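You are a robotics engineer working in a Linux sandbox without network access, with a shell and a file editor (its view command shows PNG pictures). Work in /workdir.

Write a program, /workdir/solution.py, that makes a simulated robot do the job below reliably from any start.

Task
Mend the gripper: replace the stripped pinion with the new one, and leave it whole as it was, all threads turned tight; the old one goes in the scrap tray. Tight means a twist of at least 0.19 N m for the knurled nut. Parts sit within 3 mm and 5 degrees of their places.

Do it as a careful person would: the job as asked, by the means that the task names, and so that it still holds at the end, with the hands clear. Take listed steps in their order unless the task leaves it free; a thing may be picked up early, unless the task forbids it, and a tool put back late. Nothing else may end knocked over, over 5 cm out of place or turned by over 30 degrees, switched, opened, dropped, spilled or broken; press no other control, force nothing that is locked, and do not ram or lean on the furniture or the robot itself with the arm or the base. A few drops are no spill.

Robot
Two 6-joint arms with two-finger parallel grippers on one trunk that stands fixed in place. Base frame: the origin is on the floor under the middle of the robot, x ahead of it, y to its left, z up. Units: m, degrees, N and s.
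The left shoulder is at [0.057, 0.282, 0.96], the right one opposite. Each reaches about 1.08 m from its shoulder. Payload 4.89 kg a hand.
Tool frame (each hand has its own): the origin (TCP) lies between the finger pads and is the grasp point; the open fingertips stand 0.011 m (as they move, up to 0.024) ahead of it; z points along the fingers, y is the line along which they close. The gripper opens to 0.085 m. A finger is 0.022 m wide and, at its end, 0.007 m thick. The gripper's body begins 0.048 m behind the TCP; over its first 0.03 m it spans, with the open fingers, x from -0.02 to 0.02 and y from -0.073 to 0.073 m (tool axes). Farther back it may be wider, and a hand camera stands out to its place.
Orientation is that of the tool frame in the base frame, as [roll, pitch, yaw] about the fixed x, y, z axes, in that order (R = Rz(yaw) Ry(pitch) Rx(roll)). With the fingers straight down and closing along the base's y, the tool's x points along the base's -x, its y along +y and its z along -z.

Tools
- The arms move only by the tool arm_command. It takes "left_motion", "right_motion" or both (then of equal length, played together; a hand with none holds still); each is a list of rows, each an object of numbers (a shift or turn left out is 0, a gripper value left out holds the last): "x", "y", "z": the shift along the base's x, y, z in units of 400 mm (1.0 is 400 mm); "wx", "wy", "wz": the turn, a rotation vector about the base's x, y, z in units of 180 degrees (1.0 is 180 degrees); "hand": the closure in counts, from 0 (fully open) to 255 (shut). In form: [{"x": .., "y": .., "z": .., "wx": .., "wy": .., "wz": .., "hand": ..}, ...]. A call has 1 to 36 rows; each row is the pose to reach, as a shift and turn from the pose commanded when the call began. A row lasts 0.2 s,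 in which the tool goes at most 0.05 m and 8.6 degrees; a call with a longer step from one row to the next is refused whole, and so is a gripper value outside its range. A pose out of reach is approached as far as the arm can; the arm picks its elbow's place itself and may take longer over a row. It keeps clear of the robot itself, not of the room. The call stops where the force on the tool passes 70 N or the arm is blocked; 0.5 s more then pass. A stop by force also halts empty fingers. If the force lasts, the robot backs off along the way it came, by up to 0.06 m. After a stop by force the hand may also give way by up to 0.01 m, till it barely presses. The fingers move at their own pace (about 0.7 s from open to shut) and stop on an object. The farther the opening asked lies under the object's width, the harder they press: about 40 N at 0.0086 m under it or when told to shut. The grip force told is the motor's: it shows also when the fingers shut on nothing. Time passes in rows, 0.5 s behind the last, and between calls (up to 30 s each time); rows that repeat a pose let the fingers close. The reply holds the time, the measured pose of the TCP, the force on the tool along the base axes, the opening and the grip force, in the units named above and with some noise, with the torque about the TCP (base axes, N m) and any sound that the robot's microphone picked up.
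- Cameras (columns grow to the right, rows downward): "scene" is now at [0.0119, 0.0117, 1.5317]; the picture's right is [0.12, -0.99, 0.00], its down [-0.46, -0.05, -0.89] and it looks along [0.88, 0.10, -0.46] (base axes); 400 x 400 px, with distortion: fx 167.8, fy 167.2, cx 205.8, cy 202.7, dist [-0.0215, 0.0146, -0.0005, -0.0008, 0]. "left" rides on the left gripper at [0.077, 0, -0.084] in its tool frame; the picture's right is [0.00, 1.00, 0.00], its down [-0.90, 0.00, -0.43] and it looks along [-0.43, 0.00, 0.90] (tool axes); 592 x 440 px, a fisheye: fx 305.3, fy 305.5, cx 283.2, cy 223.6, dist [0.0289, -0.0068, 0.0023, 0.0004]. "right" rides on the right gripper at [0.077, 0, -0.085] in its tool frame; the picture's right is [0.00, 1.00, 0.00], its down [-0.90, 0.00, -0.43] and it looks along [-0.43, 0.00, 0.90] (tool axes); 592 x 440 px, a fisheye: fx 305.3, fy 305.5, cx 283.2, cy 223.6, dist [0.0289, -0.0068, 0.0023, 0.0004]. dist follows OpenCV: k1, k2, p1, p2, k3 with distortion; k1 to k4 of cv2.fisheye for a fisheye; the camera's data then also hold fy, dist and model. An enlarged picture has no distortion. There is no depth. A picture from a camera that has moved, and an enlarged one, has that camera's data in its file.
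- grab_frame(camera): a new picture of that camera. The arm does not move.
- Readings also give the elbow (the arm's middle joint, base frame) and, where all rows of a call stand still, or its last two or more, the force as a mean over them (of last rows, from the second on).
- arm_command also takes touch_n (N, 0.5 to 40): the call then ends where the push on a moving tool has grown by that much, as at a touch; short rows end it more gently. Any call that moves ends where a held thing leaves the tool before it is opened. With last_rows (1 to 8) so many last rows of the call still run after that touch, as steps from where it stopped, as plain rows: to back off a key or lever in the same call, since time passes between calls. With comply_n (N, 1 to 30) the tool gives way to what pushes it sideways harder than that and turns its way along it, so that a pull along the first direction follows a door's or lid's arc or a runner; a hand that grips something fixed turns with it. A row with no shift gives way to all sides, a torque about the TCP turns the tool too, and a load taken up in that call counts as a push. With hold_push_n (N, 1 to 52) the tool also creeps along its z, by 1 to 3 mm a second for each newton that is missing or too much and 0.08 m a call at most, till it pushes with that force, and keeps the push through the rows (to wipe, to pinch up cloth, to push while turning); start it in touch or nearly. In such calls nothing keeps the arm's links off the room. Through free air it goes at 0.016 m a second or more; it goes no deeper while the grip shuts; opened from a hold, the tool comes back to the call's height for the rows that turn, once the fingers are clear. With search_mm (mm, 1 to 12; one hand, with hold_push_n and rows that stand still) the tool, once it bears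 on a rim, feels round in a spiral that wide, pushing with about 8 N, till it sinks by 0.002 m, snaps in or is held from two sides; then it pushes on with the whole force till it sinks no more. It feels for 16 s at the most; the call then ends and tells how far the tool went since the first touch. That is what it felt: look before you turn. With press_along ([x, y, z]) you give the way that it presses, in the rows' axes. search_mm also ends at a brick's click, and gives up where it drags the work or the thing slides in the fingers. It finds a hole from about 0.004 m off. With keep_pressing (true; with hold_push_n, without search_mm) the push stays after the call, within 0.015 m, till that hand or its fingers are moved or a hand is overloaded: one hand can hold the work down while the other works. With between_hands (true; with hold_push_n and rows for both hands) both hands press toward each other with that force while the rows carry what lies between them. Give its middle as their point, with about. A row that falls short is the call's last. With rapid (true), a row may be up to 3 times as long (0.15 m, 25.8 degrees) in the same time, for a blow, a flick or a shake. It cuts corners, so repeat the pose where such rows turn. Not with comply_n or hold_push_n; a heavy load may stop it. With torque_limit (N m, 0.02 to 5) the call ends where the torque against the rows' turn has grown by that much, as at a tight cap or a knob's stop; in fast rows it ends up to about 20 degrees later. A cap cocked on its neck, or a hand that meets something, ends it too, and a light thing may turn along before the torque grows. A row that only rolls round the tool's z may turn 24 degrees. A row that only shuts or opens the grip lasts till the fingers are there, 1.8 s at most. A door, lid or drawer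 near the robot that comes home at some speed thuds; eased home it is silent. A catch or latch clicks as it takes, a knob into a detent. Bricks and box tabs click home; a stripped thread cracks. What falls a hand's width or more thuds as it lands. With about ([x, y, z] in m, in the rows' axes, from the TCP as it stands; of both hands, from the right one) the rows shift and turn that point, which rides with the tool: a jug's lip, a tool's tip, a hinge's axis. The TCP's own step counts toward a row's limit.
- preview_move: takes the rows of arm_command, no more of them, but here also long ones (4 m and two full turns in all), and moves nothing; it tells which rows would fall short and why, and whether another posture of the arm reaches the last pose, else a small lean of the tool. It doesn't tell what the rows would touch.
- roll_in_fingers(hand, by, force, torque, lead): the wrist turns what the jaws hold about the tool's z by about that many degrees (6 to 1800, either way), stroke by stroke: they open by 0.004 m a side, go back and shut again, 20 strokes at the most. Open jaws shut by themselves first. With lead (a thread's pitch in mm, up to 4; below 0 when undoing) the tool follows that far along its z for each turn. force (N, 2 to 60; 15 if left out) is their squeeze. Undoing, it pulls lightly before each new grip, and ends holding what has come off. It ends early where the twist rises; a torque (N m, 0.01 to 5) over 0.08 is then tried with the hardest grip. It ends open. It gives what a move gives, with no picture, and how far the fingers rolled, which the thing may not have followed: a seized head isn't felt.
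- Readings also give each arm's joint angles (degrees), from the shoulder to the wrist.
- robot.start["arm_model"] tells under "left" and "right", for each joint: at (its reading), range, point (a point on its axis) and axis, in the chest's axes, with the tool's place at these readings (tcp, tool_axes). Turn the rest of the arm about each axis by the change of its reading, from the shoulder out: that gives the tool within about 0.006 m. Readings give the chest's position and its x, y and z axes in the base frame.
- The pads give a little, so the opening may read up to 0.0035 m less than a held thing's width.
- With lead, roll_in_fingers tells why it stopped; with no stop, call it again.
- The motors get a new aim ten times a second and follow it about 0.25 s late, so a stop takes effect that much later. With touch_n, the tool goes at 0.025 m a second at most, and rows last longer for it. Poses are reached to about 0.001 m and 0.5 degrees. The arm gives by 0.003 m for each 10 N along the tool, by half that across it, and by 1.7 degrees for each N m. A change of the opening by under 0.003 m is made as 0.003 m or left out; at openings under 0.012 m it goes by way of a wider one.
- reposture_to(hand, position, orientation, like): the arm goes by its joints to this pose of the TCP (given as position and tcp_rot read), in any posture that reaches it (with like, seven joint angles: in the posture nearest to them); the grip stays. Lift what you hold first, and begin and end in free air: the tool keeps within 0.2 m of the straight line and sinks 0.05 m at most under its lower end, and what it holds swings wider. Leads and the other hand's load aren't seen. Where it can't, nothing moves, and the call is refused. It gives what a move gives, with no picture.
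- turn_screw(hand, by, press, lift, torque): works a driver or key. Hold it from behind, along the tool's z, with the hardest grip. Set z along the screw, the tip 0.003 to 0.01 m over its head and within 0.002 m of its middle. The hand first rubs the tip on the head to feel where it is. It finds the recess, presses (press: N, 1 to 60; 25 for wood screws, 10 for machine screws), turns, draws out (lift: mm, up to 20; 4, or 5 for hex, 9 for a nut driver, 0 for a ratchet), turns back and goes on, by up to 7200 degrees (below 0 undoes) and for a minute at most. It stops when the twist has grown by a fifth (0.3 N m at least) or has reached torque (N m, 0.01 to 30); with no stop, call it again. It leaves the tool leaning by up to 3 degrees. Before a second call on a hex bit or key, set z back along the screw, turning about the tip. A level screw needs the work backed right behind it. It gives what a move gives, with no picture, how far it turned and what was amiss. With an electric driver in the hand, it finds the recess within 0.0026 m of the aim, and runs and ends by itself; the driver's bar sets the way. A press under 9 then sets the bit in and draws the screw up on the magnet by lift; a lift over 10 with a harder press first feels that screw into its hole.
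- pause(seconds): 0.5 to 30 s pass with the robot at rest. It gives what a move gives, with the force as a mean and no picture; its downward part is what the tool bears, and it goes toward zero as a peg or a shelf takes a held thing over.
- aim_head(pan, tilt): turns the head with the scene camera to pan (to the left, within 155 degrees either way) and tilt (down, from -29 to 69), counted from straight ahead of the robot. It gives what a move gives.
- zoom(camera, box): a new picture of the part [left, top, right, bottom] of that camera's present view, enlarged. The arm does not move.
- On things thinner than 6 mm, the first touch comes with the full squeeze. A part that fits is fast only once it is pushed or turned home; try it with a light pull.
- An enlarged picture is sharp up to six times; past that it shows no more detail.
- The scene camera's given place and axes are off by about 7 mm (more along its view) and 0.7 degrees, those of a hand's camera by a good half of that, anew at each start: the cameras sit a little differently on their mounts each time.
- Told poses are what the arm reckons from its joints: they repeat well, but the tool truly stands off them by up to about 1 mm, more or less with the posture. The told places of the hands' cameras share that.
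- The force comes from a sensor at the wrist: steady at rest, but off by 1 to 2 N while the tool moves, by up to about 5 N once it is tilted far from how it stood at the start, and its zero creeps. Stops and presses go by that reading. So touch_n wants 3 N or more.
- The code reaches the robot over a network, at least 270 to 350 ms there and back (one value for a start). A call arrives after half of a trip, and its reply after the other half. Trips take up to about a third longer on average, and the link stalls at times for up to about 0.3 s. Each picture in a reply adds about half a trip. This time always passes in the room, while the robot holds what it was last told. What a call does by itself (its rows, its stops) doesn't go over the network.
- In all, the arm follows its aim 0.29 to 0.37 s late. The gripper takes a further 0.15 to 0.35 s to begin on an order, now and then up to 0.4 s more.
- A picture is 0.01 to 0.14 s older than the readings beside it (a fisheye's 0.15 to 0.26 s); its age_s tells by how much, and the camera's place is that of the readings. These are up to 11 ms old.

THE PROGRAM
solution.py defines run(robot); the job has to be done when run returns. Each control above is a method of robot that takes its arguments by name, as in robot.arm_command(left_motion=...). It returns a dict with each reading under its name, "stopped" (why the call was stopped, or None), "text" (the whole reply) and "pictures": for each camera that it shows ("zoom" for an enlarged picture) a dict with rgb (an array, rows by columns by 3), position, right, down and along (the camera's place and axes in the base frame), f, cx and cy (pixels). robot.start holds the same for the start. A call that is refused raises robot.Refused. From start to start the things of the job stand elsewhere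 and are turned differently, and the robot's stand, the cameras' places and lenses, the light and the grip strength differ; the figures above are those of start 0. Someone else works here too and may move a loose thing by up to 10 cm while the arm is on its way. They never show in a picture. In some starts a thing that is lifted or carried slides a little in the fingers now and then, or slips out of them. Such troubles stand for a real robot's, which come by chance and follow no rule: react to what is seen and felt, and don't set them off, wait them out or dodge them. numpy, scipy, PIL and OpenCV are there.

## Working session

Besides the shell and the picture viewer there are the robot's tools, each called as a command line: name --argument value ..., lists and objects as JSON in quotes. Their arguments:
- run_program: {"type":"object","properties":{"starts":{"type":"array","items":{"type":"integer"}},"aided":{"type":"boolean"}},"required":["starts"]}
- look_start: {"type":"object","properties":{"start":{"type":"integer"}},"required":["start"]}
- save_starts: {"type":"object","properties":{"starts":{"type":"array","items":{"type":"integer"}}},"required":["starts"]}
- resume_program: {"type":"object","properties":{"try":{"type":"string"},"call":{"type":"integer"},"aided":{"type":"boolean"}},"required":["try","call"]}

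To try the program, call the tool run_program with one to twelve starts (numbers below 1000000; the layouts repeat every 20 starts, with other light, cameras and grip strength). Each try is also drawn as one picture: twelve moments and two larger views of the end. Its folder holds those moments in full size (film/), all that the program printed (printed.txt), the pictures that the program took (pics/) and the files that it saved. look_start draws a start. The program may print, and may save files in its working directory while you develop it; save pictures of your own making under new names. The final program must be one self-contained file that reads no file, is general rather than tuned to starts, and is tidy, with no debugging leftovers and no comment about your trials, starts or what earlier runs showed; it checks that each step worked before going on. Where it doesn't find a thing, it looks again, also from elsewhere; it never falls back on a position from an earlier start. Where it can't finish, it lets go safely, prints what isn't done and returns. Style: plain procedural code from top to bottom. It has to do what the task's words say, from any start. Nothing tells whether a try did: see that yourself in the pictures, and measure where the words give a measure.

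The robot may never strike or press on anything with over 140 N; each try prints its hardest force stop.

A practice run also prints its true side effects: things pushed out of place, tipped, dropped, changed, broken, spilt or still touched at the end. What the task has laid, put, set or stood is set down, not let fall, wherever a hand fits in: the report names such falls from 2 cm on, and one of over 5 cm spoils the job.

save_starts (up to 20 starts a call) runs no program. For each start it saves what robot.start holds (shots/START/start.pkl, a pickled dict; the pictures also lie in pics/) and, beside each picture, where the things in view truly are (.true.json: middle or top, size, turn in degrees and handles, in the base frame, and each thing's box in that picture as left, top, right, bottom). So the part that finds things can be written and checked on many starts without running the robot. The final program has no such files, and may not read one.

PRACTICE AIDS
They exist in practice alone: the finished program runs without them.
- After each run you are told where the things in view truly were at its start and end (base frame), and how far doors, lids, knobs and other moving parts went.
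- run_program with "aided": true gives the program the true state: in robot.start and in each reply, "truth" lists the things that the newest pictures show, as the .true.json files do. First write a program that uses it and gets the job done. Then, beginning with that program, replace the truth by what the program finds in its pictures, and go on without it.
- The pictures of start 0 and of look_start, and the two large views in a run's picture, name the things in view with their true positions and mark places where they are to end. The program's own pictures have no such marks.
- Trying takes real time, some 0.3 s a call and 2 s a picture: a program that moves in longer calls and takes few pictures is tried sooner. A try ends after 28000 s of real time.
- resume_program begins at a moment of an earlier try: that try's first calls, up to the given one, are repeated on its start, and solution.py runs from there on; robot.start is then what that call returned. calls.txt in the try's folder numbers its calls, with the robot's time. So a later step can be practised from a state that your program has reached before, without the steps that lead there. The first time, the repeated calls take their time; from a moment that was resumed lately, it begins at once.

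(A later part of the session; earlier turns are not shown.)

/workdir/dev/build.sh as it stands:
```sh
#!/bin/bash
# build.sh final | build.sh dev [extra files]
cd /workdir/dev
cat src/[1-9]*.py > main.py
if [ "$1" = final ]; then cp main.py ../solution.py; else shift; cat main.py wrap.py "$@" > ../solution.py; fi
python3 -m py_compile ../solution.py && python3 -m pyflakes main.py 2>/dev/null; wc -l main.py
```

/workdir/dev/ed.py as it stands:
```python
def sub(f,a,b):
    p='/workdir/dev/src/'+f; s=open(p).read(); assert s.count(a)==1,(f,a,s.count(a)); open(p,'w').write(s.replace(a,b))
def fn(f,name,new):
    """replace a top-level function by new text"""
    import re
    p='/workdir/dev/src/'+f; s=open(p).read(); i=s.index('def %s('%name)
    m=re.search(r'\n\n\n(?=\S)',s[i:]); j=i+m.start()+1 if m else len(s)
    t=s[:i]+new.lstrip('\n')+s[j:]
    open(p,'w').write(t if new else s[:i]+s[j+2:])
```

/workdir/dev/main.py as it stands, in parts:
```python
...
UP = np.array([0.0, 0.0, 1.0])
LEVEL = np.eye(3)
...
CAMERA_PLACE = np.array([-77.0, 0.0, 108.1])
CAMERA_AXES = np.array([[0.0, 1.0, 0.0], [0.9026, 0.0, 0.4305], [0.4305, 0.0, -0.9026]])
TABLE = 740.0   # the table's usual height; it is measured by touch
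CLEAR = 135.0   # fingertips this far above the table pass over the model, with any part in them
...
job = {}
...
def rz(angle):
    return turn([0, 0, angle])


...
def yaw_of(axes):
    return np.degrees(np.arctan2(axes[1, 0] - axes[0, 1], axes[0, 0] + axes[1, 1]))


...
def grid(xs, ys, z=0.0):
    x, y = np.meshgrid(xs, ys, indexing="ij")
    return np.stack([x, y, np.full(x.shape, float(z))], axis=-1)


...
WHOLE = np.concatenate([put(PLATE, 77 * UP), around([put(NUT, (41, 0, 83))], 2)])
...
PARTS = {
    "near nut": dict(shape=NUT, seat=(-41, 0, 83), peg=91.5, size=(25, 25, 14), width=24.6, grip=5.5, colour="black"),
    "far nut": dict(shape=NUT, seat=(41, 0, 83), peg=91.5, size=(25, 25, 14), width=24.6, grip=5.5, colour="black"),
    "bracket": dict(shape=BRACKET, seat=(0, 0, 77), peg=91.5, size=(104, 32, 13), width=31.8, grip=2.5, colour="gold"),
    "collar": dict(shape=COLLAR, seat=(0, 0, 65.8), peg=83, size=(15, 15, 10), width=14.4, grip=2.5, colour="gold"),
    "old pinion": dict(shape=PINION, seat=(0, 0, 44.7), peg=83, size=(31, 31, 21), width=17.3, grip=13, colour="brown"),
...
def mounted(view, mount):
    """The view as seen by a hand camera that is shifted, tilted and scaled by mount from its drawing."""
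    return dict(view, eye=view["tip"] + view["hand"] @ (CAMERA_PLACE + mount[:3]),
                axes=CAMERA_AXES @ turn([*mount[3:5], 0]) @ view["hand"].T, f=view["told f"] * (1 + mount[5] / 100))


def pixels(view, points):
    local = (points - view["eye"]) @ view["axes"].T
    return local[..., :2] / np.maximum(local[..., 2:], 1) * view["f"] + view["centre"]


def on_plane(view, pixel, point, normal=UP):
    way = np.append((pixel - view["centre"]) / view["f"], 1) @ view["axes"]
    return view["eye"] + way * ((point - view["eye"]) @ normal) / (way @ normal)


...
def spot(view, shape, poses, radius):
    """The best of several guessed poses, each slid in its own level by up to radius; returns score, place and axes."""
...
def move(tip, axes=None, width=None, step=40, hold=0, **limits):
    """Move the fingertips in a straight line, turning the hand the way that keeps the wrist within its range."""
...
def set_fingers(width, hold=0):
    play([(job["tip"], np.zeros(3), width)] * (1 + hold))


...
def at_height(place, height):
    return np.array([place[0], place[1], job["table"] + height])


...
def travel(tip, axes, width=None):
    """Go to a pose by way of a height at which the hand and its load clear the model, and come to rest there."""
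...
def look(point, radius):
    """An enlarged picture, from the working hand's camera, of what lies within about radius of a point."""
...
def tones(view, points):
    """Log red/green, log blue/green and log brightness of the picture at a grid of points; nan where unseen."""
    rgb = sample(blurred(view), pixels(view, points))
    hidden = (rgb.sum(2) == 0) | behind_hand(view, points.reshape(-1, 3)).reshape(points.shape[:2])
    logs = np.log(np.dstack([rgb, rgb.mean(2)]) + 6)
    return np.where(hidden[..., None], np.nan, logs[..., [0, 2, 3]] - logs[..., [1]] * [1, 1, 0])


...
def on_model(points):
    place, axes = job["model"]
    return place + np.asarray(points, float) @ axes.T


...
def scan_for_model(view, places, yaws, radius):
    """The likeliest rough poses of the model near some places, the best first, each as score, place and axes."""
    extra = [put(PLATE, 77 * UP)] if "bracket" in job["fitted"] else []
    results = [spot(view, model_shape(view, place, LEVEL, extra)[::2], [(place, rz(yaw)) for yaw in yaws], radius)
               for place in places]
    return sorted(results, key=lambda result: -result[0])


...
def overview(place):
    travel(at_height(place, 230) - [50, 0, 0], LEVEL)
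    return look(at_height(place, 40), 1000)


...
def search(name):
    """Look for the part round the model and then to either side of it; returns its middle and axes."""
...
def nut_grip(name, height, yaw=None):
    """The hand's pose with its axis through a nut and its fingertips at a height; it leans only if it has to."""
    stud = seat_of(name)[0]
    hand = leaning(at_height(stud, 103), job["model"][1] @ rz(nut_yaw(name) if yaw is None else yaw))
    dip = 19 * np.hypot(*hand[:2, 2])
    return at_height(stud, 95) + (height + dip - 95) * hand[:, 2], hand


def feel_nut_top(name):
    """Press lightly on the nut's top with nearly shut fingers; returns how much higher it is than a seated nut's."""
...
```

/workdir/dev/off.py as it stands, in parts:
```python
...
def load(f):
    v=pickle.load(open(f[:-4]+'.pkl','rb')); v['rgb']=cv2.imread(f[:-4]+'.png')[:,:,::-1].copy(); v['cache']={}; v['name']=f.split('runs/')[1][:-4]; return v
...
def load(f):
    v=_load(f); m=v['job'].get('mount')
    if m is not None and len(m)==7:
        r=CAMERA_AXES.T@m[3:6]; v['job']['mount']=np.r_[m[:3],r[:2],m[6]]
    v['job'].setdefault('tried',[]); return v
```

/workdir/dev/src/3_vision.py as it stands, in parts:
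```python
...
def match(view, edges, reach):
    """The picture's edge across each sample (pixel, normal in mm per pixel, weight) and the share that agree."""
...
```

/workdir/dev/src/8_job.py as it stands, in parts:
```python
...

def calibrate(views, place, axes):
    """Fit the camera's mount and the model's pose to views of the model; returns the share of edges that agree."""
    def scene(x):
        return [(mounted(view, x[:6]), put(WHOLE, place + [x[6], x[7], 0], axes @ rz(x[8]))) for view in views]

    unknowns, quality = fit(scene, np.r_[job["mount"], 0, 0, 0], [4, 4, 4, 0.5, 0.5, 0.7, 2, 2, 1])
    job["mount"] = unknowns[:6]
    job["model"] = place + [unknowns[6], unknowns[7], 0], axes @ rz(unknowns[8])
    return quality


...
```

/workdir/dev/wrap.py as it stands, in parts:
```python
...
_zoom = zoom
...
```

run_program --starts '[201]' --aided true

```text
start 201: the program ran to its end; ended at 51 s after 26 calls; force stops 0; side effects: none; picture: runs/034_start201/film.png
truly, at the start (base frame, m): rack jaw middle [0.784, 0.06, 0.817], turned -90.0 degrees; rack jaw middle [0.77, 0.04, 0.817], turned 90.0 degrees; new pinion middle [0.766, -0.104, 0.754], turned -86.0 degrees; shaft bracket middle [0.777, 0.05, 0.823], turned -90.0 degrees; knurled nut middle [0.736, 0.05, 0.83], turned -90.0 degrees; knurled nut middle [0.818, 0.05, 0.83], turned -90.0 degrees; stripped pinion middle [0.777, 0.049, 0.795], turned 0.0 degrees; grip scrap top [0.777, 0.24, 0.744], turned -90.0 degrees; motor driver middle [0.722, 0.425, 0.758], turned -90.0 degrees; range sensor middle [0.792, 0.38, 0.763], turned -90.0 degrees; control board middle [0.737, 0.495, 0.758], turned -90.0 degrees; beacon middle [0.807, 0.47, 0.762], turned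 -90.0 degrees; scrap tray middle [0.777, 0.24, 0.749], turned -90.0 degrees; planet gear middle [0.727, -0.267, 0.755], turned -90.0 degrees; module board middle [0.807, 0.47, 0.744], turned -90.0 degrees; battery pack middle [0.742, 0.57, 0.758], turned -90.0 degrees
truly, at the end (base frame, m): rack jaw middle [0.784, 0.06, 0.817], turned -90.0 degrees; rack jaw middle [0.77, 0.04, 0.817], turned 90.0 degrees; new pinion middle [0.766, -0.104, 0.754], turned -86.0 degrees; shaft bracket middle [0.777, 0.05, 0.823], turned -90.0 degrees; knurled nut middle [0.736, 0.05, 0.83], turned -90.0 degrees; knurled nut middle [0.818, 0.05, 0.83], turned -90.0 degrees; stripped pinion middle [0.777, 0.049, 0.795], turned 0.0 degrees; grip scrap top [0.777, 0.24, 0.744], turned -90.0 degrees; hand knob middle [0.72, -0.465, 0.758], turned 0.0 degrees; motor driver middle [0.722, 0.425, 0.758], turned -90.0 degrees
found [-9.77,0.39,1.65,-0.27,-0.04,-1.67] 739.0999999999999 ([776.38,50.18,739.1],R(-0.3,0.0))
```

```bash
cd /workdir/runs/034_start201; grep -v "   T " log.txt | grep -v " \. " | cut -c1-230 | awk '!/< spot/ || /arr\((4[0-9][0-9]|[5-9][0-9][0-9])/' | tail -40; echo; cd ..; grep -h "< calibrate" 03[12]_*/log.txt | awk '{print $NF}' | tr '\n' ' '; echo; grep -h "END mount" 029*/log.txt 03[12]_*/log.txt | awk '{print $4}' | tr '\n' ' '
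```

```text
   4.8 LOOK v001_head_guesses
   4.8 < scan_for_model(v001_head_guesses,arr(88, 3),(-15,0,15),28) = ((0.357,[776.89,57.15,740.0],R(0.0,0.0)),(0.34,[778.74,56.82,740.0],R(0.0,0.0)),(0.33,[743.65,-220.71,740.0],R(0.0,0.0)),(0.305,[796.14,-280.19,740.0],R(15.0,0.
   4.8 > survey([776.89,57.15,740.0])
  11.9  LOOK v002_survey
  11.9  < scan_for_model(v002_survey,arr(4, 3),arr(21,),27) = ((0.397,[784.06,49.5,740.0],R(0.0,0.0)),(0.286,[779.28,49.25,740.0],R(0.0,0.0)),(0.151,[803.93,78.06,740.0],R(-3.0,0.0)),(0.149,[779.22,55.04,740.0],R(-6.0,0.0)))
  14.9  LOOK v003_survey
  19.8  LOOK v004_survey
  24.7  LOOK v005_survey
  28.6  LOOK v006_survey
  28.6  < calibrate((v003_survey,v004_survey,v005_survey,v006_survey),[776.84,50.28,740.0],R(-1.0,0.0)) = 0.818
  33.0  > feel_nut_top(near nut)
  41.2  < feel_nut_top = -0.9
  44.8  LOOK v007_survey
  44.8  < calibrate((v003_survey,v004_survey,v005_survey,v006_survey,..5),[776.37,50.18,739.1],R(-0.3,0.0)) = 0.831
  44.8 < survey = True

0.84 0.844 0.825 0.832 0.836 0.853 0.812 0.817 0.839 0.842 0.829 0.831 0.842 0.856 0.835 0.821 0.813 0.828 0.821 0.82 0.855 0.852 0.82 0.833 0.861 0.843 0.821 0.832 0.854 0.854 0.842 0.851 0.849 0.839 0.83 0.82 0.857 0.85 0.842 0.845 0.771 0.798 0.831 0.822 0.823 0.828 0.818 0.818 
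[-0.15,2.51,0.56,-0.12,0.24,-0.26,-1.33] [-0.6,3.25,-0.43,0.35,1.09,-1.28,-1.85] [1.14,-1.03,-1.31,-0.11,-0.29,-0.23,-1.38] [2.85,6.17,-6.23,0.09,0.39,-0.28,-0.7] [1.8,5.3,-8.62,0.2,0.38,-0.35,-1.73] [-2.26,0.47,-2.35,0.53,-1.12,0.57,-0.71] [2.43,-0.5,-8.4,-0.21,-0.48,0.56,-1.26] [2.18,0.74,-7.45,-0.01,0.64,-1.09,-0.91] [2.5,6.11,-3.8,-0.2,0.37,-0.82,-0.8] [3.05,1.56,-0.49,-0.23,0.24,-0.18,-0.98] [-3.12,1.58,-0.04,0.04,0.72,-0.64,-1.15] [3.15,1.01,-7.68,-0.07,-0.16,0.46,-1.09] [0.98,3.91,-0.52,-0.18,0.97,-1.71,-1.63] [1.14,1.9,8.73,0.09,-0.15,0.53,-0.56] [-2.55,1.51,2.69,-0.43,0.25,0.05,-0.52] [-0.49,-3.82,-5.08,-0.39,-0.26,0.9,-0.9] [-1.28,-2.53,0.31,-0.33,-0.47,0.5,-1.25] [-3.16,-2.31,-2.22,0.0,-0.13,0.32,-2.41] [-3.02,2.52,5.32,0.13,0.88,-0.45,-1.15] [2.77,-1.06,-4.99,0.21,-0.01,0.88,-0.92] [2.41,0.02,-4.64,-0.53,-0.04,0.57,-0.53] [0.39,6.3,7.35,0.05,1.37,-1.5,-0.56] [-1.5,1.26,-3.33,-0.1,-0.37,-0.44,-1.48] [3.89,3.79,-3.79,0.27,0.32,-1.04,-0.7] [0.32,0.01,0.84,-0.22,-0.19,-0.87] [2.52,1.16,-5.02,0.34,-0.51,-0.67] [1.7,2.46,5.39,0.22,-0.09,-1.75] [2.18,-0.5,-7.12,0.17,-0.04,-0.74] [-0.23,0.07,3.8,-0.08,-0.2,-1.11] [2.99,-2.96,-3.26,-0.31,0.26,-0.52] [3.4,-1.19,-2.41,0.08,-0.01,-1.34] [1.8,2.3,-1.02,-0.12,0.2,-0.93] [1.82,-2.17,7.58,-0.15,0.1,1.21] [1.66,1.73,-6.93,-0.17,-0.05,-0.44] [2.88,-1.69,1.67,-0.07,-0.12,-0.78] [2.71,-2.31,-3.18,-0.05,-0.2,-0.61] 
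```

```bash
cd /workdir/dev; cat off.py; cat ../runs/033_start201/pics/010_zoom.json; echo; cat ../runs/034_start201/pics/010_zoom.json; echo; python3 - <<'EOF'
import pickle,numpy as np
for n in ('v003_survey','v004_survey'):
    v=pickle.load(open(f'/workdir/runs/034_start201/{n}.pkl','rb'))
    print({k:(np.round(x,3).tolist() if isinstance(x,np.ndarray) else x) for k,x in v.items() if k not in('truth','job')})
    print('told cam in hand', (v['eye']-v['tip'])@v['hand'])
EOF
```

```text
import glob, pickle, sys, os
D=os.path.dirname(os.path.abspath(__file__))
for _f in sorted(glob.glob(D+'/src/[1-9]*.py')): exec(compile(open(_f).read(),_f,'exec'))
GS={0:(877,50),1:(777,50),7:(827,-50),13:(877,-100)}
def old(f):
    p=pickle.load(open(f[:-4]+'.pkl','rb')); rgb=cv2.imread(f[:-4]+'.png')[:,:,::-1].copy()
    t,R=p['tool']; s=int(f.split('start')[1].split('/')[0])
    v={'rgb':rgb,'told f':p['f'],'centre':np.array([p['cx'],p['cy']]),'tip':t*1000+23.6*R[:,2],'hand':R@FLIP,'width':p['width']*1000,'load':(0,0),'cache':{},'truth':p['truth'],'name':f.split('runs/')[1][:-4],'G':np.array([*GS[s],740.]),'s':s}
    return mounted(v,np.zeros(7))
def load(f):
    v=pickle.load(open(f[:-4]+'.pkl','rb')); v['rgb']=cv2.imread(f[:-4]+'.png')[:,:,::-1].copy(); v['cache']={}; v['name']=f.split('runs/')[1][:-4]; return v
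def draw(view, edges, up=1):
    im=cv2.resize(view['rgb'][:,:,::-1],None,fx=up,fy=up,interpolation=cv2.INTER_CUBIC).copy()
    uv,n,seen,scale=trace(view,edges); f=match(view,edges,0.5); o=((f[0]-uv)*n).sum(1)
    for p,w,d in zip(uv[seen],f[2][seen],o[seen]):
        good=w>0.2 and abs(d)<max(0.25*scale,1.2)
        cv2.circle(im,tuple(np.round(((p+0.5)*up-0.5)*16).astype(int)),20,(0,255,0) if good else (0,0,255),-1,cv2.LINE_AA,4)
    return im
def sheet(ims,cols,w,out='/tmp/m1.png'):
    ims=[cv2.resize(i,(w,int(w*i.shape[0]/i.shape[1])),interpolation=cv2.INTER_AREA) for i in ims]
    while len(ims)%cols: ims.append(np.zeros_like(ims[0]))
    cv2.imwrite(out,np.vstack([np.hstack(ims[i:i+cols]) for i in range(0,len(ims),cols)]))

_load=load
def load(f):
    v=_load(f); m=v['job'].get('mount')
    if m is not None and len(m)==7:
        r=CAMERA_AXES.T@m[3:6]; v['job']['mount']=np.r_[m[:3],r[:2],m[6]]
    v['job'].setdefault('tried',[]); return v
{"position": [0.6874, 0.0501, 1.0086], "right": [0.0006, 1.0, -0.0002], "down": [0.9033, -0.0005, 0.4291], "along": [0.4291, -0.0005, -0.9033], "f": 769.9, "cx": 298.0, "cy": 266.4, "age_s": 0.246}
{"position": [0.6872, 0.0504, 1.0085], "right": [0.001, 1.0, -0.0002], "down": [0.9033, -0.0008, 0.4289], "along": [0.4289, -0.0006, -0.9033], "f": 766.4, "cx": 299.4, "cy": 271.0, "age_s": 0.248}
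{'told f': 766.4, 'f': 766.4, 'centre': [299.4, 271.0], 'eye': [687.2, 50.4, 1008.5], 'axes': [[0.001, 1.0, -0.0], [0.903, -0.001, 0.429], [0.429, -0.001, -0.903]], 'tip': [764.359, 49.5, 899.9], 'hand': [[1.0, -0.0, 0.002], [0.0, 1.0, 0.0], [-0.002, -0.0, 1.0]], 'width': 85.1, 'load': (0, 0), 'name': 'v003_survey', 'camera': 'left'}
told cam in hand [-77.34823533   0.9        108.46513119]
{'told f': 715.1, 'f': 715.1, 'centre': [384.9, 349.6], 'eye': [764.2, -26.5, 1008.6], 'axes': [[-1.0, 0.0, 0.003], [0.002, 0.902, 0.431], [-0.003, 0.431, -0.902]], 'tip': [764.118, 49.541, 900.1], 'hand': [[-0.002, -1.0, 0.003], [1.0, -0.002, -0.002], [0.002, 0.003, 1.0]], 'width': 85.1, 'load': (0, 0), 'name': 'v004_survey', 'camera': 'left'}
told cam in hand [-75.85159011   0.42946302 108.63153438]
```

```bash
cd /workdir/runs; python3 - <<'EOF'
from PIL import Image
ims=[Image.open(f'033_start201/pics/{n}_zoom.png').convert('RGB') for n in ('008','010','013','016','019')]
print([i.size for i in ims])
W=Image.new('RGB',(1500,1000))
for k,i in enumerate(ims): W.paste(i.resize((500,500)),(500*(k%3),500*(k//3)))
W.save('/tmp/m201.png')
EOF
```

```text
[(592, 592), (592, 592), (592, 592), (592, 592), (592, 592)]
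```

View /tmp/m201.png

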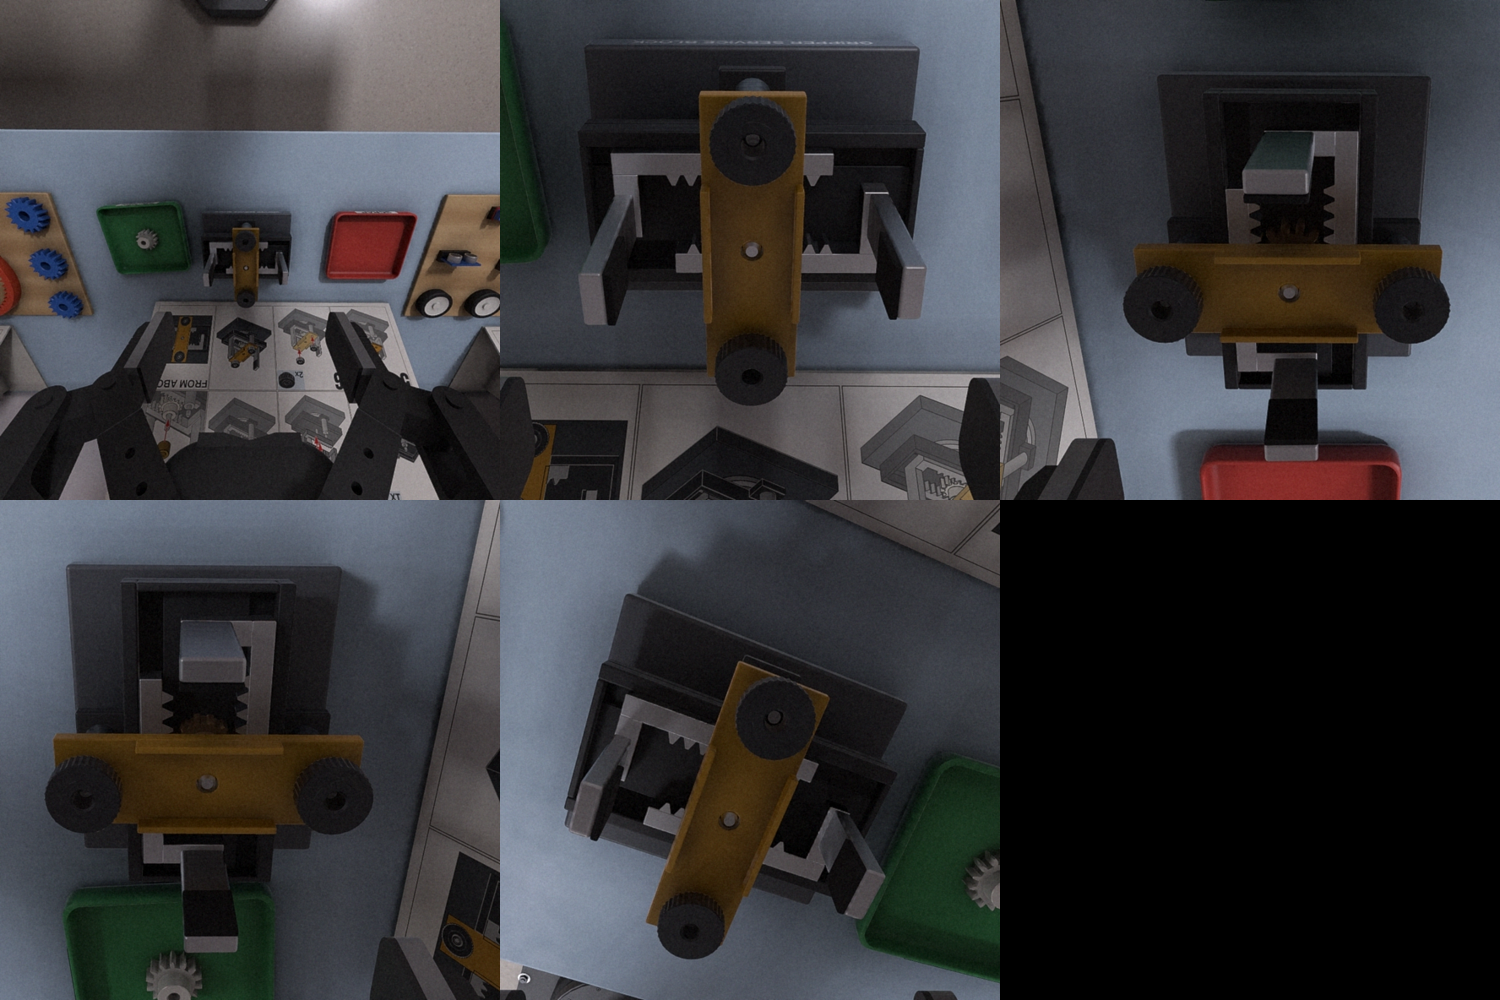

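```bash
cd /workdir/dev; cat >> off.py <<'EOF'

import json
def pic(f, width=85.1):
    """a view from a run's pics folder; the hand's pose is rebuilt from the told camera pose"""
    j=json.load(open(f+'.json')); rgb=cv2.imread(f+'.png')[:,:,::-1].copy()
    axes=np.array([j['right'],j['down'],j['along']]); u,_,vt=np.linalg.svd(axes.T@CAMERA_AXES); hand=u@vt
    eye=1000*np.array(j['position'])
    return dict(rgb=rgb,cache={},f=j['f'],centre=np.array([j['cx'],j['cy']]),eye=eye,axes=axes,hand=hand,tip=eye-hand@CAMERA_PLACE,width=width,load=(0,0),name=f,**{'told f':j['f']})
EOF
cat > t17.py <<'EOF'
exec(open('/workdir/dev/off.py').read())
job.update(table=740., fitted=set(PARTS)-{'new pinion'}, mount=np.zeros(6))
for names in (('008','010','013','016','019'),('028','030','033','036','039')):
  vs=[mounted(pic(f'../runs/033_start201/pics/{n}_zoom'),np.zeros(6)) for n in names]
  guess=np.array([777,57,740.])
  places = guess + grid((-25, 25), (-25, 25)).reshape(-1, 3)
  for radius in (14,22):
    score, place, axes = scan_for_model(vs[0], places, np.arange(-30, 31, 3), 27)[0]
    print('radius',radius,round(score,2),place.round(1))
    for k,view in enumerate(vs[1:]):
        sight = pixels(view, place + 85 * UP)
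        poses = [(on_plane(view, sight, place + (85 + rise_by) * UP) - 85 * UP, axes @ rz(spin))
                 for rise_by in range(-14, 15, 2) for spin in ((-1, 0, 1) if k else (-3, -2, -1, 0, 1, 2, 3))]
        score, seen, axes = spot(view, WHOLE, poses, radius)
        print('   ',round(score,2),(seen-place).round(1),round(yaw_of(axes),1))
EOF
python3 t17.py
```

```text
radius 14 0.4 [784.2  49.4 740. ]
    0.42 [ 3.2  0.8 -6. ] 0.0
    0.37 [ -6.3  15.6 -10. ] 0.0
    0.36 [ -9.2 -10.9  -8. ] 0.0
    0.29 [-17.2  -1.1  -6. ] 0.0
radius 22 0.4 [784.2  49.4 740. ]
    0.34 [ 4.1  0.8 -6. ] 0.0
    0.37 [ -6.5  15.4 -10. ] 0.0
    0.35 [ -9.9 -10.7  -8. ] 0.0
    0.39 [-22.3  -2.1 -14. ] 0.0
radius 14 0.4 [784.1  49.4 740. ]
    0.4 [ 4.1 -0.  -6. ] 0.0
    0.36 [ -6.3  15.6 -10. ] 0.0
    0.34 [ -9.3 -10.9  -8. ] 0.0
    0.3 [-17.8  -1.4  -8. ] 0.0
radius 22 0.4 [784.1  49.4 740. ]
    0.33 [ 4.   0.8 -6. ] 0.0
    0.36 [ -6.4  15.5 -10. ] 0.0
    0.31 [-10.  -10.7  -8. ] 0.0
    0.39 [-22.4  -2.1 -14. ] 0.0
```

```bash
cd /workdir/dev; cat > /tmp/e.py <<'EOF'
import sys; sys.path.insert(0,'/workdir/dev')
from ed import *
fn('8_job.py','survey','''
def align(views, radius, rises, turns):
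    """Spot the model in each view, and shift it and the camera's mount so that the sightings come together."""
    place, axes = job["model"]
    slopes, sightings, yaws = [], [], []
    for view in (mounted(view, job["mount"]) for view in views):
        sight = (place + 85 * UP - view["eye"]) / np.linalg.norm(place + 85 * UP - view["eye"])
        poses = [(place + rise_by * sight, axes @ rz(spin)) for rise_by in rises for spin in turns]
        _, seen, seen_axes = spot(view, WHOLE, poses, radius)
        trust = LEVEL - 0.85 * np.outer(sight, sight)  # a picture tells little about distance
        slopes.append(trust @ np.c_[-view["hand"], LEVEL[:, :2]])
        sightings.append(trust @ (seen - place))
        yaws.append(yaw_of(seen_axes))
    shifts = np.linalg.lstsq(np.vstack(slopes), np.concatenate(sightings), rcond=None)[0]
    job["mount"][:3] += shifts[:3]
    job["model"] = place + [*shifts[3:], 0], rz(np.median(yaws))


def survey(guess):
    """Measure the model, the table's height and the hand camera's mount; returns whether the model is near guess."""
    job["mount"], job["table"] = np.zeros(6), TABLE
    guess = at_height(guess, 0)
    view = overview(guess)
    places = guess + grid((-25, 25), (-25, 25)).reshape(-1, 3)
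    score, place, axes = scan_for_model(view, places, np.arange(-30, 31, 3), 27)[0]
    if score < 0.15:
        return False
    job["model"] = place, axes
    foreground = on_model(grid(np.arange(-125, -70, 3), np.arange(-70, 71, 3)))
    job["table tone"] = np.nanmedian(tones(view, foreground), axis=(0, 1))
    views = []
    for yaw in (0, 90, -90, -160):
        travel(at_height(place, 160) - [20, 0, 0], rz(yaw * job["side"]))
        views.append(look(place + 80 * UP, 75))
    align(views, 36, range(-24, 25, 6), (-2, 0, 2))
    align(views, 5, range(-8, 9, 2), (-1, -0.5, 0, 0.5, 1))
    if calibrate(views) < 0.6:
        return False
    travel(*nut_grip("near nut", CLEAR))
    error = feel_nut_top("near nut")
    job["table"] += error
    job["mount"][2] += error
    set_fingers(36)
    job["model"] = job["model"][0] + error * UP, job["model"][1]
    move(*nut_grip("near nut", 92), step=4, hold=2, touch_n=7)
    return calibrate(views + [look(job["tip"], 28)]) > 0.6
''')
sub('8_job.py','''def calibrate(views, place, axes):
    """Fit the camera's mount and the model's pose to views of the model; returns the share of edges that agree."""
''','''def calibrate(views):
    """Fit the camera's mount and the model's pose to views of the model; returns the share of edges that agree."""
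    place, axes = job["model"]

''')
EOF
python3 /tmp/e.py; cat > t18.py <<'EOF'
exec(open('/workdir/dev/off.py').read())
import time, multiprocessing as mp
NOM=CAMERA_PLACE.copy()
def one(a):
    run,seed,big=a
    global CAMERA_PLACE
    cv2.setNumThreads(1)
    fs=sorted(glob.glob(run+'/v00[2-6]_survey.png'))
    if len(fs)<5: return None
    vs=[load(f) for f in fs]
    later=sorted(glob.glob(run+'/v007_survey.png'))
    J=load(later[0])['job']; true=J['mount'].copy(); true[2]-=J['table']-740
    rng=np.random.default_rng(seed)
    want=rng.normal(size=3); want=want/np.linalg.norm(want)*[14,14,20] if big else true[:3]
    CAMERA_PLACE=NOM+true[:3]-want
    job.clear(); job.update(table=740., fitted=set(PARTS)-{'new pinion'}, mount=np.zeros(6))
    vs=[mounted(v,np.zeros(6)) for v in vs]
    guess=np.r_[J['model'][0][:2]+rng.uniform(-25,25,2),740]
    places = guess + grid((-25, 25), (-25, 25)).reshape(-1, 3)
    t=time.process_time()
    score, place, axes = scan_for_model(vs[0], places, np.arange(-30, 31, 3), 27)[0]
    job['model']=place,axes
    align(vs[1:], 36, range(-24, 25, 6), (-2, 0, 2)); m1=job['mount'][:3]-want
    align(vs[1:], 5, range(-8, 9, 2), (-1, -0.5, 0, 0.5, 1)); m2=job['mount'][:3]-want
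    q=calibrate(vs[1:])
    return run[-12:],want.round(0).tolist(),round(score,2),m1.round(1).tolist(),m2.round(1).tolist(),(job['mount'][:3]-want).round(1).tolist(),(job['model'][0]-J['model'][0])[:2].round(2).tolist(),round(q,2),round(time.process_time()-t,1)
runs=sorted(glob.glob('../runs/03[124]_*'))
with mp.Pool(os.cpu_count()) as p:
    for big in (0,1):
        R=[r for r in p.map(one,[(r,k,big) for k,r in enumerate(runs)]) if r]
        for r in R: print(*[str(x).replace(' ','') for x in r])
        print()
EOF
nproc; time python3 t18.py
```

```text
2
/031_start60 [1.0,2.0,-0.0] 0.49 [-2.3,-1.2,3.1] [-2.0,-0.9,2.2] [-0.0,0.1,0.0] [0.0,-0.03] 0.84 12.0
/031_start61 [1.0,2.0,9.0] 0.44 [0.2,0.1,0.2] [-0.2,0.2,0.2] [-0.0,0.5,0.1] [0.01,-0.21] 0.83 12.7
/031_start62 [-3.0,1.0,1.0] 0.48 [-3.3,-0.8,4.0] [-1.6,-0.8,0.4] [0.1,-0.0,-0.1] [0.0,0.0] 0.84 12.5
/031_start63 [-1.0,-3.0,-3.0] 0.47 [-3.0,-0.6,3.0] [-1.1,-0.3,-1.1] [0.0,-0.1,0.0] [0.0,0.02] 0.81 12.5
/031_start64 [-2.0,-1.0,0.0] 0.45 [-2.9,0.2,5.5] [-1.3,0.4,1.8] [0.0,-0.0,-0.1] [-0.0,0.01] 0.84 12.3
/031_start65 [-3.0,-2.0,-4.0] 0.48 [-3.2,-0.2,9.4] [-1.5,0.1,5.8] [0.1,0.3,-0.2] [-0.0,-0.06] 0.83 12.0
/031_start66 [-4.0,2.0,6.0] 0.47 [0.3,-2.2,1.8] [0.2,-2.2,1.4] [-0.0,-0.0,0.1] [-0.0,-0.0] 0.84 12.4
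/031_start67 [3.0,-0.0,-4.0] 0.45 [-0.9,-0.9,3.0] [-0.2,-0.7,1.6] [-0.0,-0.1,0.0] [-0.0,0.04] 0.83 12.2
/031_start68 [2.0,0.0,-4.0] 0.49 [-0.5,-0.5,-2.0] [-1.3,-0.2,-1.1] [0.0,0.0,-0.0] [0.0,-0.01] 0.81 12.2
/031_start69 [0.0,5.0,9.0] 0.38 [-0.4,-2.6,0.6] [-0.5,-3.1,0.6] [-0.1,-0.9,0.1] [-0.0,0.3] 0.81 12.3
/031_start70 [-2.0,1.0,-3.0] 0.46 [-2.6,2.1,5.8] [-1.0,1.8,2.1] [0.2,0.5,-0.2] [0.03,-0.11] 0.85 11.6
/031_start71 [4.0,3.0,-4.0] 0.51 [0.7,0.3,1.3] [0.5,0.2,1.3] [-0.0,-0.3,0.1] [-0.01,0.09] 0.82 11.3
/032_start60 [0.0,1.0,1.0] 0.44 [-1.6,-0.1,1.6] [-1.5,-0.3,1.2] [0.0,-0.0,0.0] [-0.0,-0.0] 0.86 12.3
/032_start68 [2.0,1.0,-4.0] 0.42 [-0.6,-0.9,-1.4] [-1.0,-0.9,-1.4] [0.0,-0.0,-0.0] [0.0,-0.0] 0.82 12.2
/032_start69 [2.0,2.0,6.0] 0.4 [-1.2,-0.4,2.5] [-1.7,-0.4,3.4] [-0.0,-0.0,0.0] [0.0,-0.0] 0.85 12.0
/032_start72 [2.0,-1.0,-7.0] 0.46 [-0.2,-0.4,1.3] [-0.5,-0.3,1.3] [-0.0,-0.0,-0.0] [-0.0,-0.0] 0.84 11.5
/032_start73 [-1.0,-0.0,4.0] 0.44 [-1.7,0.7,3.3] [-1.3,0.6,2.8] [-0.0,0.0,-0.0] [-0.0,0.0] 0.85 11.4
/032_start74 [3.0,-3.0,-2.0] 0.45 [0.6,0.9,-0.6] [0.4,0.6,-0.6] [0.0,0.0,-0.0] [-0.0,0.0] 0.83 11.5
/032_start75 [3.0,-1.0,-4.0] 0.52 [0.1,0.1,2.6] [-1.1,-0.1,4.4] [-0.0,0.0,0.1] [-0.0,0.0] 0.86 11.2
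/032_start76 [1.0,2.0,-1.0] 0.47 [0.9,0.3,0.6] [0.9,0.3,0.6] [0.0,-0.0,-0.0] [0.0,-0.0] 0.84 12.0
/032_start77 [2.0,-1.0,8.0] 0.36 [2.0,-0.1,-4.1] [1.5,-0.1,-2.3] [0.0,-0.1,0.0] [-0.0,-0.0] 0.77 11.3
/032_start78 [1.0,1.0,-6.0] 0.47 [-0.1,1.9,0.6] [0.4,1.6,-0.3] [0.0,-0.0,-0.0] [0.0,-0.0] 0.83 11.6
/032_start79 [3.0,-1.0,1.0] 0.38 [-0.5,-0.4,0.2] [-1.3,-0.4,1.6] [-0.0,-0.0,0.0] [-0.0,0.0] 0.82 11.4
/032_start88 [2.0,-4.0,-1.0] 0.43 [-0.7,1.5,-1.3] [-0.5,1.5,-1.3] [0.0,0.0,0.0] [0.0,0.0] 0.81 12.3
034_start201 [-10.0,0.0,3.0] 0.4 [-4.3,0.9,7.7] [-1.5,0.8,2.2] [0.1,0.0,-0.1] [0.0,-0.0] 0.82 11.7

/031_start60 [3.0,-3.0,19.0] 0.39 [-1.4,-0.7,-0.3] [-1.9,-0.9,2.0] [-0.0,0.1,0.0] [0.0,-0.04] 0.84 11.7
/031_start61 [5.0,12.0,7.0] 0.48 [-0.3,-0.3,-1.5] [-0.1,0.2,0.3] [-0.0,0.5,0.1] [0.01,-0.21] 0.82 11.6
/031_start62 [4.0,-11.0,-12.0] 0.45 [-3.7,-0.6,4.9] [-1.8,-0.8,0.8] [0.1,-0.0,-0.1] [0.0,0.0] 0.84 10.6
/031_start63 [9.0,-11.0,3.0] 0.49 [-1.0,-0.5,-2.6] [-0.9,-0.2,-1.2] [0.0,-0.1,-0.1] [0.0,0.02] 0.81 10.9
/031_start64 [-5.0,-1.0,19.0] 0.35 [-1.3,0.4,2.0] [-1.4,0.4,2.0] [0.0,-0.0,-0.1] [-0.0,0.01] 0.84 11.9
/031_start65 [-7.0,-12.0,-3.0] 0.47 [-4.3,-0.2,11.4] [-1.6,0.0,5.9] [0.1,0.3,-0.3] [0.0,-0.06] 0.83 11.3
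/031_start66 [4.0,8.0,-16.0] 0.4 [-0.0,-1.7,1.8] [0.5,-2.2,0.9] [-0.0,-0.0,0.0] [-0.0,-0.0] 0.84 10.8
/031_start67 [0.0,10.0,-14.0] 0.44 [-1.9,-0.6,5.1] [-0.2,-0.7,1.4] [-0.0,-0.1,0.0] [0.0,0.04] 0.84 10.6
/031_start68 [-9.0,-7.0,-11.0] 0.41 [-6.3,-0.8,8.8] [-2.7,-0.2,1.5] [-0.1,0.0,0.1] [0.0,-0.01] 0.82 11.0
/031_start69 [-6.0,2.0,-18.0] 0.43 [-3.8,-2.9,7.9] [-0.4,-3.2,0.5] [-0.1,-0.9,0.1] [-0.0,0.3] 0.81 11.5
/031_start70 [-10.0,-7.0,-10.0] 0.49 [-5.4,2.0,11.4] [-1.9,1.9,4.1] [0.1,0.5,-0.1] [0.03,-0.11] 0.86 11.0
/031_start71 [0.0,10.0,13.0] 0.39 [1.4,0.3,-1.1] [0.3,0.2,1.7] [-0.0,-0.3,0.0] [-0.01,0.09] 0.82 10.8
/032_start60 [-0.0,11.0,12.0] 0.44 [-1.9,-0.1,2.0] [-1.3,-0.2,0.6] [-0.0,-0.0,0.0] [0.0,-0.0] 0.86 11.2
/032_start68 [7.0,-12.0,5.0] 0.42 [0.9,-1.1,-5.2] [-0.9,-0.9,-1.5] [0.0,-0.0,-0.0] [0.0,-0.0] 0.82 11.9
/032_start69 [5.0,-7.0,-16.0] 0.46 [-2.9,-0.9,6.1] [-1.5,-0.5,2.9] [-0.0,-0.0,0.0] [0.0,-0.0] 0.85 10.9
/032_start72 [-11.0,-7.0,4.0] 0.45 [-3.1,-0.9,6.4] [-0.3,-0.3,0.9] [0.0,-0.0,-0.0] [0.0,-0.0] 0.84 10.8
/032_start73 [-6.0,7.0,15.0] 0.46 [-1.8,0.7,4.0] [-1.1,0.7,2.1] [0.0,0.0,-0.0] [0.0,-0.0] 0.85 11.6
/032_start74 [12.0,4.0,-8.0] 0.47 [1.7,0.9,-3.7] [0.1,0.7,-0.0] [-0.0,-0.0,0.0] [-0.0,-0.0] 0.83 11.5
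/032_start75 [-4.0,-11.0,10.0] 0.42 [-2.4,-0.4,6.6] [-0.7,-0.2,3.4] [-0.0,0.0,0.0] [-0.0,0.0] 0.85 11.1
/032_start76 [-5.0,12.0,7.0] 0.42 [-1.0,-0.3,5.0] [0.7,0.3,1.4] [-0.0,-0.0,0.0] [-0.0,-0.0] 0.84 11.2
/032_start77 [-3.0,9.0,15.0] 0.33 [0.9,-0.1,-1.1] [1.5,-0.2,-2.4] [0.0,-0.1,0.0] [-0.0,-0.0] 0.78 11.4
/032_start78 [2.0,9.0,-15.0] 0.43 [-0.9,2.1,2.7] [0.1,1.6,0.4] [0.0,-0.0,-0.0] [0.0,-0.0] 0.83 11.3
/032_start79 [-9.0,-7.0,-12.0] 0.4 [-5.5,-0.6,9.9] [-1.8,-0.4,2.6] [-0.0,-0.0,0.1] [0.0,0.0] 0.82 10.7
/032_start88 [13.0,5.0,-2.0] 0.43 [2.3,1.7,-7.5] [-0.4,1.4,-1.5] [0.0,0.0,-0.0] [-0.0,0.0] 0.82 11.2
034_start201 [10.0,3.0,-13.0] 0.41 [-0.9,0.9,0.7] [-1.4,0.8,2.1] [0.1,0.0,-0.1] [-0.0,-0.0] 0.82 10.7

real	4m54.587s
user	9m38.031s
sys	0m4.447s
```

```bash
cd /workdir/dev; cat > /tmp/e.py <<'EOF'
import sys; sys.path.insert(0,'/workdir/dev')
from ed import *
fn('3_vision.py','behind_hand','''
def behind_hand(view, points):
    """Which points the fingers, or the part that they hold, hide from the hand's camera."""
    eye, local = (view["eye"] - view["tip"]) @ view["hand"], (points - view["tip"]) @ view["hand"]
    z = local[:, 2]
    x, y, _ = (eye + (local - eye) * eye[2] / (eye[2] - np.minimum(z, 0))[:, None]).T
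    gap = np.abs(y) - view["width"] / 2
    fingers = (z < 0) & (x > -12) & (gap > -0.5) & (gap < 14 + np.clip(x, 0, 30))
    return fingers | (z < -20) & (x > -view["load"][0]) & (np.abs(y) < view["load"][1])
''')
EOF
python3 /tmp/e.py
cat > margins.py <<'EOF'
import re,sys,glob,collections,numpy as np
D=collections.defaultdict(list)
for pat in sys.argv[1:]:
  for f in sorted(glob.glob('/workdir/runs/%s*/log.txt'%pat)):
    run=f.split('/')[-2].replace('start',''); stack=[]
    for l in open(f):
        m=re.match(r'\s*[\d.]+\s+([<>!]) (\w+)(.*)',l)
        if not m: continue
        k,n,rest=m.groups()
        if k=='>': stack.append((n,re.match(r'\(([^,)]*)',rest).group(1)))
        if n=='locate' and k=='<':
            v=re.match(r'\(v\d+_(\w+),arr\((\d+)',rest); q=float(re.search(r',([-\d.e]+)\)$',rest.strip()).group(1))
            part=[a for s,a in stack if s=='bring']
            D[(v.group(1),part[-1] if part and v.group(1)!='view_model' else '')].append((q,run))
        if n=='scan_for_model' and k=='<':
            v=re.match(r'\(v\d+_(\w+)',rest); q=float(re.search(r'= \(\(([-\d.e]+)',rest).group(1)); D[('scan',v.group(1))].append((q,run))
for k,v in sorted(D.items()):
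    v.sort(); q=np.array([a for a,_ in v])
    print(k,len(v),'median %.2f'%np.median(q),'lowest',' '.join('%.2f(%s)'%e for e in v[:6]))
EOF
python3 margins.py 029 031 032
```

```text
('check_grasp', 'bracket') 43 median 0.71 lowest 0.42(029_56) 0.43(031_69) 0.43(031_69) 0.44(031_69) 0.44(031_69) 0.46(031_69)
('check_grasp', 'collar') 35 median 0.91 lowest 0.79(032_72) 0.84(029_104) 0.86(031_62) 0.88(029_52) 0.88(031_65) 0.89(031_70)
('check_grasp', 'far nut') 34 median 0.87 lowest 0.80(032_68) 0.80(032_73) 0.80(032_78) 0.82(029_40) 0.83(029_104) 0.84(029_56)
('check_grasp', 'near nut') 34 median 0.84 lowest 0.78(031_61) 0.78(032_77) 0.79(029_55) 0.79(029_104) 0.80(029_59) 0.80(032_88)
('check_grasp', 'new pinion') 36 median 0.76 lowest 0.69(032_69) 0.69(032_73) 0.69(032_79) 0.70(032_68) 0.70(029_40) 0.70(031_62)
('inspect', 'bracket') 47 median 0.79 lowest 0.10(031_63) 0.13(031_69) 0.64(032_74) 0.70(029_40) 0.71(032_72) 0.72(032_88)
('inspect', 'collar') 40 median 0.99 lowest 0.08(029_45) 0.20(032_74) 0.97(032_60) 0.99(029_45) 0.99(029_55) 0.99(031_60)
('inspect', 'far nut') 39 median 0.87 lowest 0.07(029_56) 0.10(032_73) 0.80(029_54) 0.82(029_57) 0.83(029_104) 0.83(029_40)
('inspect', 'near nut') 69 median 0.84 lowest 0.70(032_79) 0.70(029_57) 0.70(031_61) 0.72(032_88) 0.73(031_71) 0.73(032_74)
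('inspect', 'new pinion') 40 median 0.82 lowest 0.05(029_40) 0.16(029_53) 0.23(031_71) 0.76(032_88) 0.77(032_74) 0.78(029_40)
('inspect', 'old pinion') 36 median 0.76 lowest 0.71(029_57) 0.72(032_79) 0.72(032_68) 0.72(031_71) 0.73(032_74) 0.73(029_40)
('look_over', 'near nut') 34 median 0.73 lowest 0.59(032_60) 0.63(031_71) 0.63(032_72) 0.64(029_40) 0.68(032_69) 0.68(032_78)
('scan', 'head_guesses') 36 median 0.39 lowest 0.35(029_104) 0.36(029_53) 0.36(029_54) 0.37(031_69) 0.37(032_69) 0.37(032_88)
('scan', 'survey') 36 median 0.43 lowest 0.37(029_104) 0.38(031_61) 0.39(032_75) 0.40(029_40) 0.40(031_66) 0.40(032_79)
('seen_on_peg', 'bracket') 35 median 0.82 lowest 0.74(029_104) 0.75(032_88) 0.77(029_42) 0.77(029_59) 0.77(032_69) 0.78(029_57)
('seen_on_peg', 'collar') 35 median 0.92 lowest 0.85(032_72) 0.85(032_73) 0.85(032_79) 0.86(031_65) 0.89(029_52) 0.89(031_62)
('seen_on_peg', 'new pinion') 35 median 0.83 lowest 0.79(032_72) 0.79(032_73) 0.80(029_104) 0.80(029_53) 0.80(031_61) 0.80(031_71)
('view_model', '') 502 median 0.86 lowest 0.58(031_60) 0.60(031_60) 0.62(031_60) 0.63(029_40) 0.67(029_104) 0.67(029_52)
```

```bash
cd /workdir/dev; cat > t19.py <<'EOF'
exec(open('/workdir/dev/off.py').read())
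import re
R=[]
for f in sorted(glob.glob('../runs/0*/v001_head_guesses.png')):
    run=os.path.dirname(f); l=open(run+'/log.txt').read(); m=re.search(r'> survey\(\[([-\d.]+),([-\d.]+)',l)
    if not m: continue
    v=load(f); p=np.array([float(m.group(1)),float(m.group(2)),740.])
    t=[t for t in v['truth'] or [] if t['name']=='shaft bracket']
    red,blue,_=tones(v,p+grid((-10,0,10),(-8,0,8),83)).mean((0,1))
    R.append((red,blue,*((p[:2]-1000*np.array(t[0]['centre'][:2])) if t else (0,0))))
R=np.array(R); print(len(R)); print(np.percentile(R,[0,5,50,95,100],axis=0).round(2))
EOF
python3 t19.py
```

```text
56
[[-2.7000e-01 -9.9000e-01 -1.3037e+02 -3.1204e+02]
 [ 2.3000e-01 -9.5000e-01 -2.5640e+01 -5.8350e+01]
 [ 3.2000e-01 -8.6000e-01  9.0000e-02 -1.4000e-01]
 [ 3.6000e-01 -6.4000e-01  2.1060e+01  1.4660e+01]
 [ 3.9000e-01 -2.0000e-02  2.2430e+01  2.5970e+01]]
```

```bash
cd /workdir/dev; cat > t19.py <<'EOF'
exec(open('/workdir/dev/off.py').read())
import re
np.set_printoptions(suppress=True)
R=[]
for f in sorted(glob.glob('../runs/0*/v001_head_guesses.png')):
    run=os.path.dirname(f); l=open(run+'/log.txt').read(); m=re.search(r'> survey\(\[([-\d.]+),([-\d.]+)',l)
    if not m: continue
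    v=load(f); p=np.array([float(m.group(1)),float(m.group(2)),740.])
    t=[t for t in v['truth'] or [] if t['name']=='shaft bracket']
    red,blue,_=tones(v,p+grid((-10,0,10),(-8,0,8),83)).mean((0,1))
    e=((p[:2]-1000*np.array(t[0]['centre'][:2])) if t else (0,0))
    if red<0.2 or blue>-0.7 or np.abs(e).max()>25: print(run,round(red,2),round(blue,2),np.round(e),l.count('> survey'))
EOF
python3 t19.py; ls -d ../runs/0* | wc -l; df -h /workdir | tail -1
```

```text
../runs/012_start1 0.26 -0.36 [ -46. -312.] 3
../runs/012_start14 0.07 -0.02 [-130. -308.] 2
../runs/012_start7 -0.27 -0.24 [ -25. -193.] 3
../runs/013_start1 0.34 -0.97 [-7. 26.] 1
../runs/032_start77 0.3 -0.79 [-27.   3.] 1
108
/dev/vda        252G  5.5G   76G   7% /
```

```bash
cd /workdir/dev; ./build.sh dev
```

```text
1358 main.py
```

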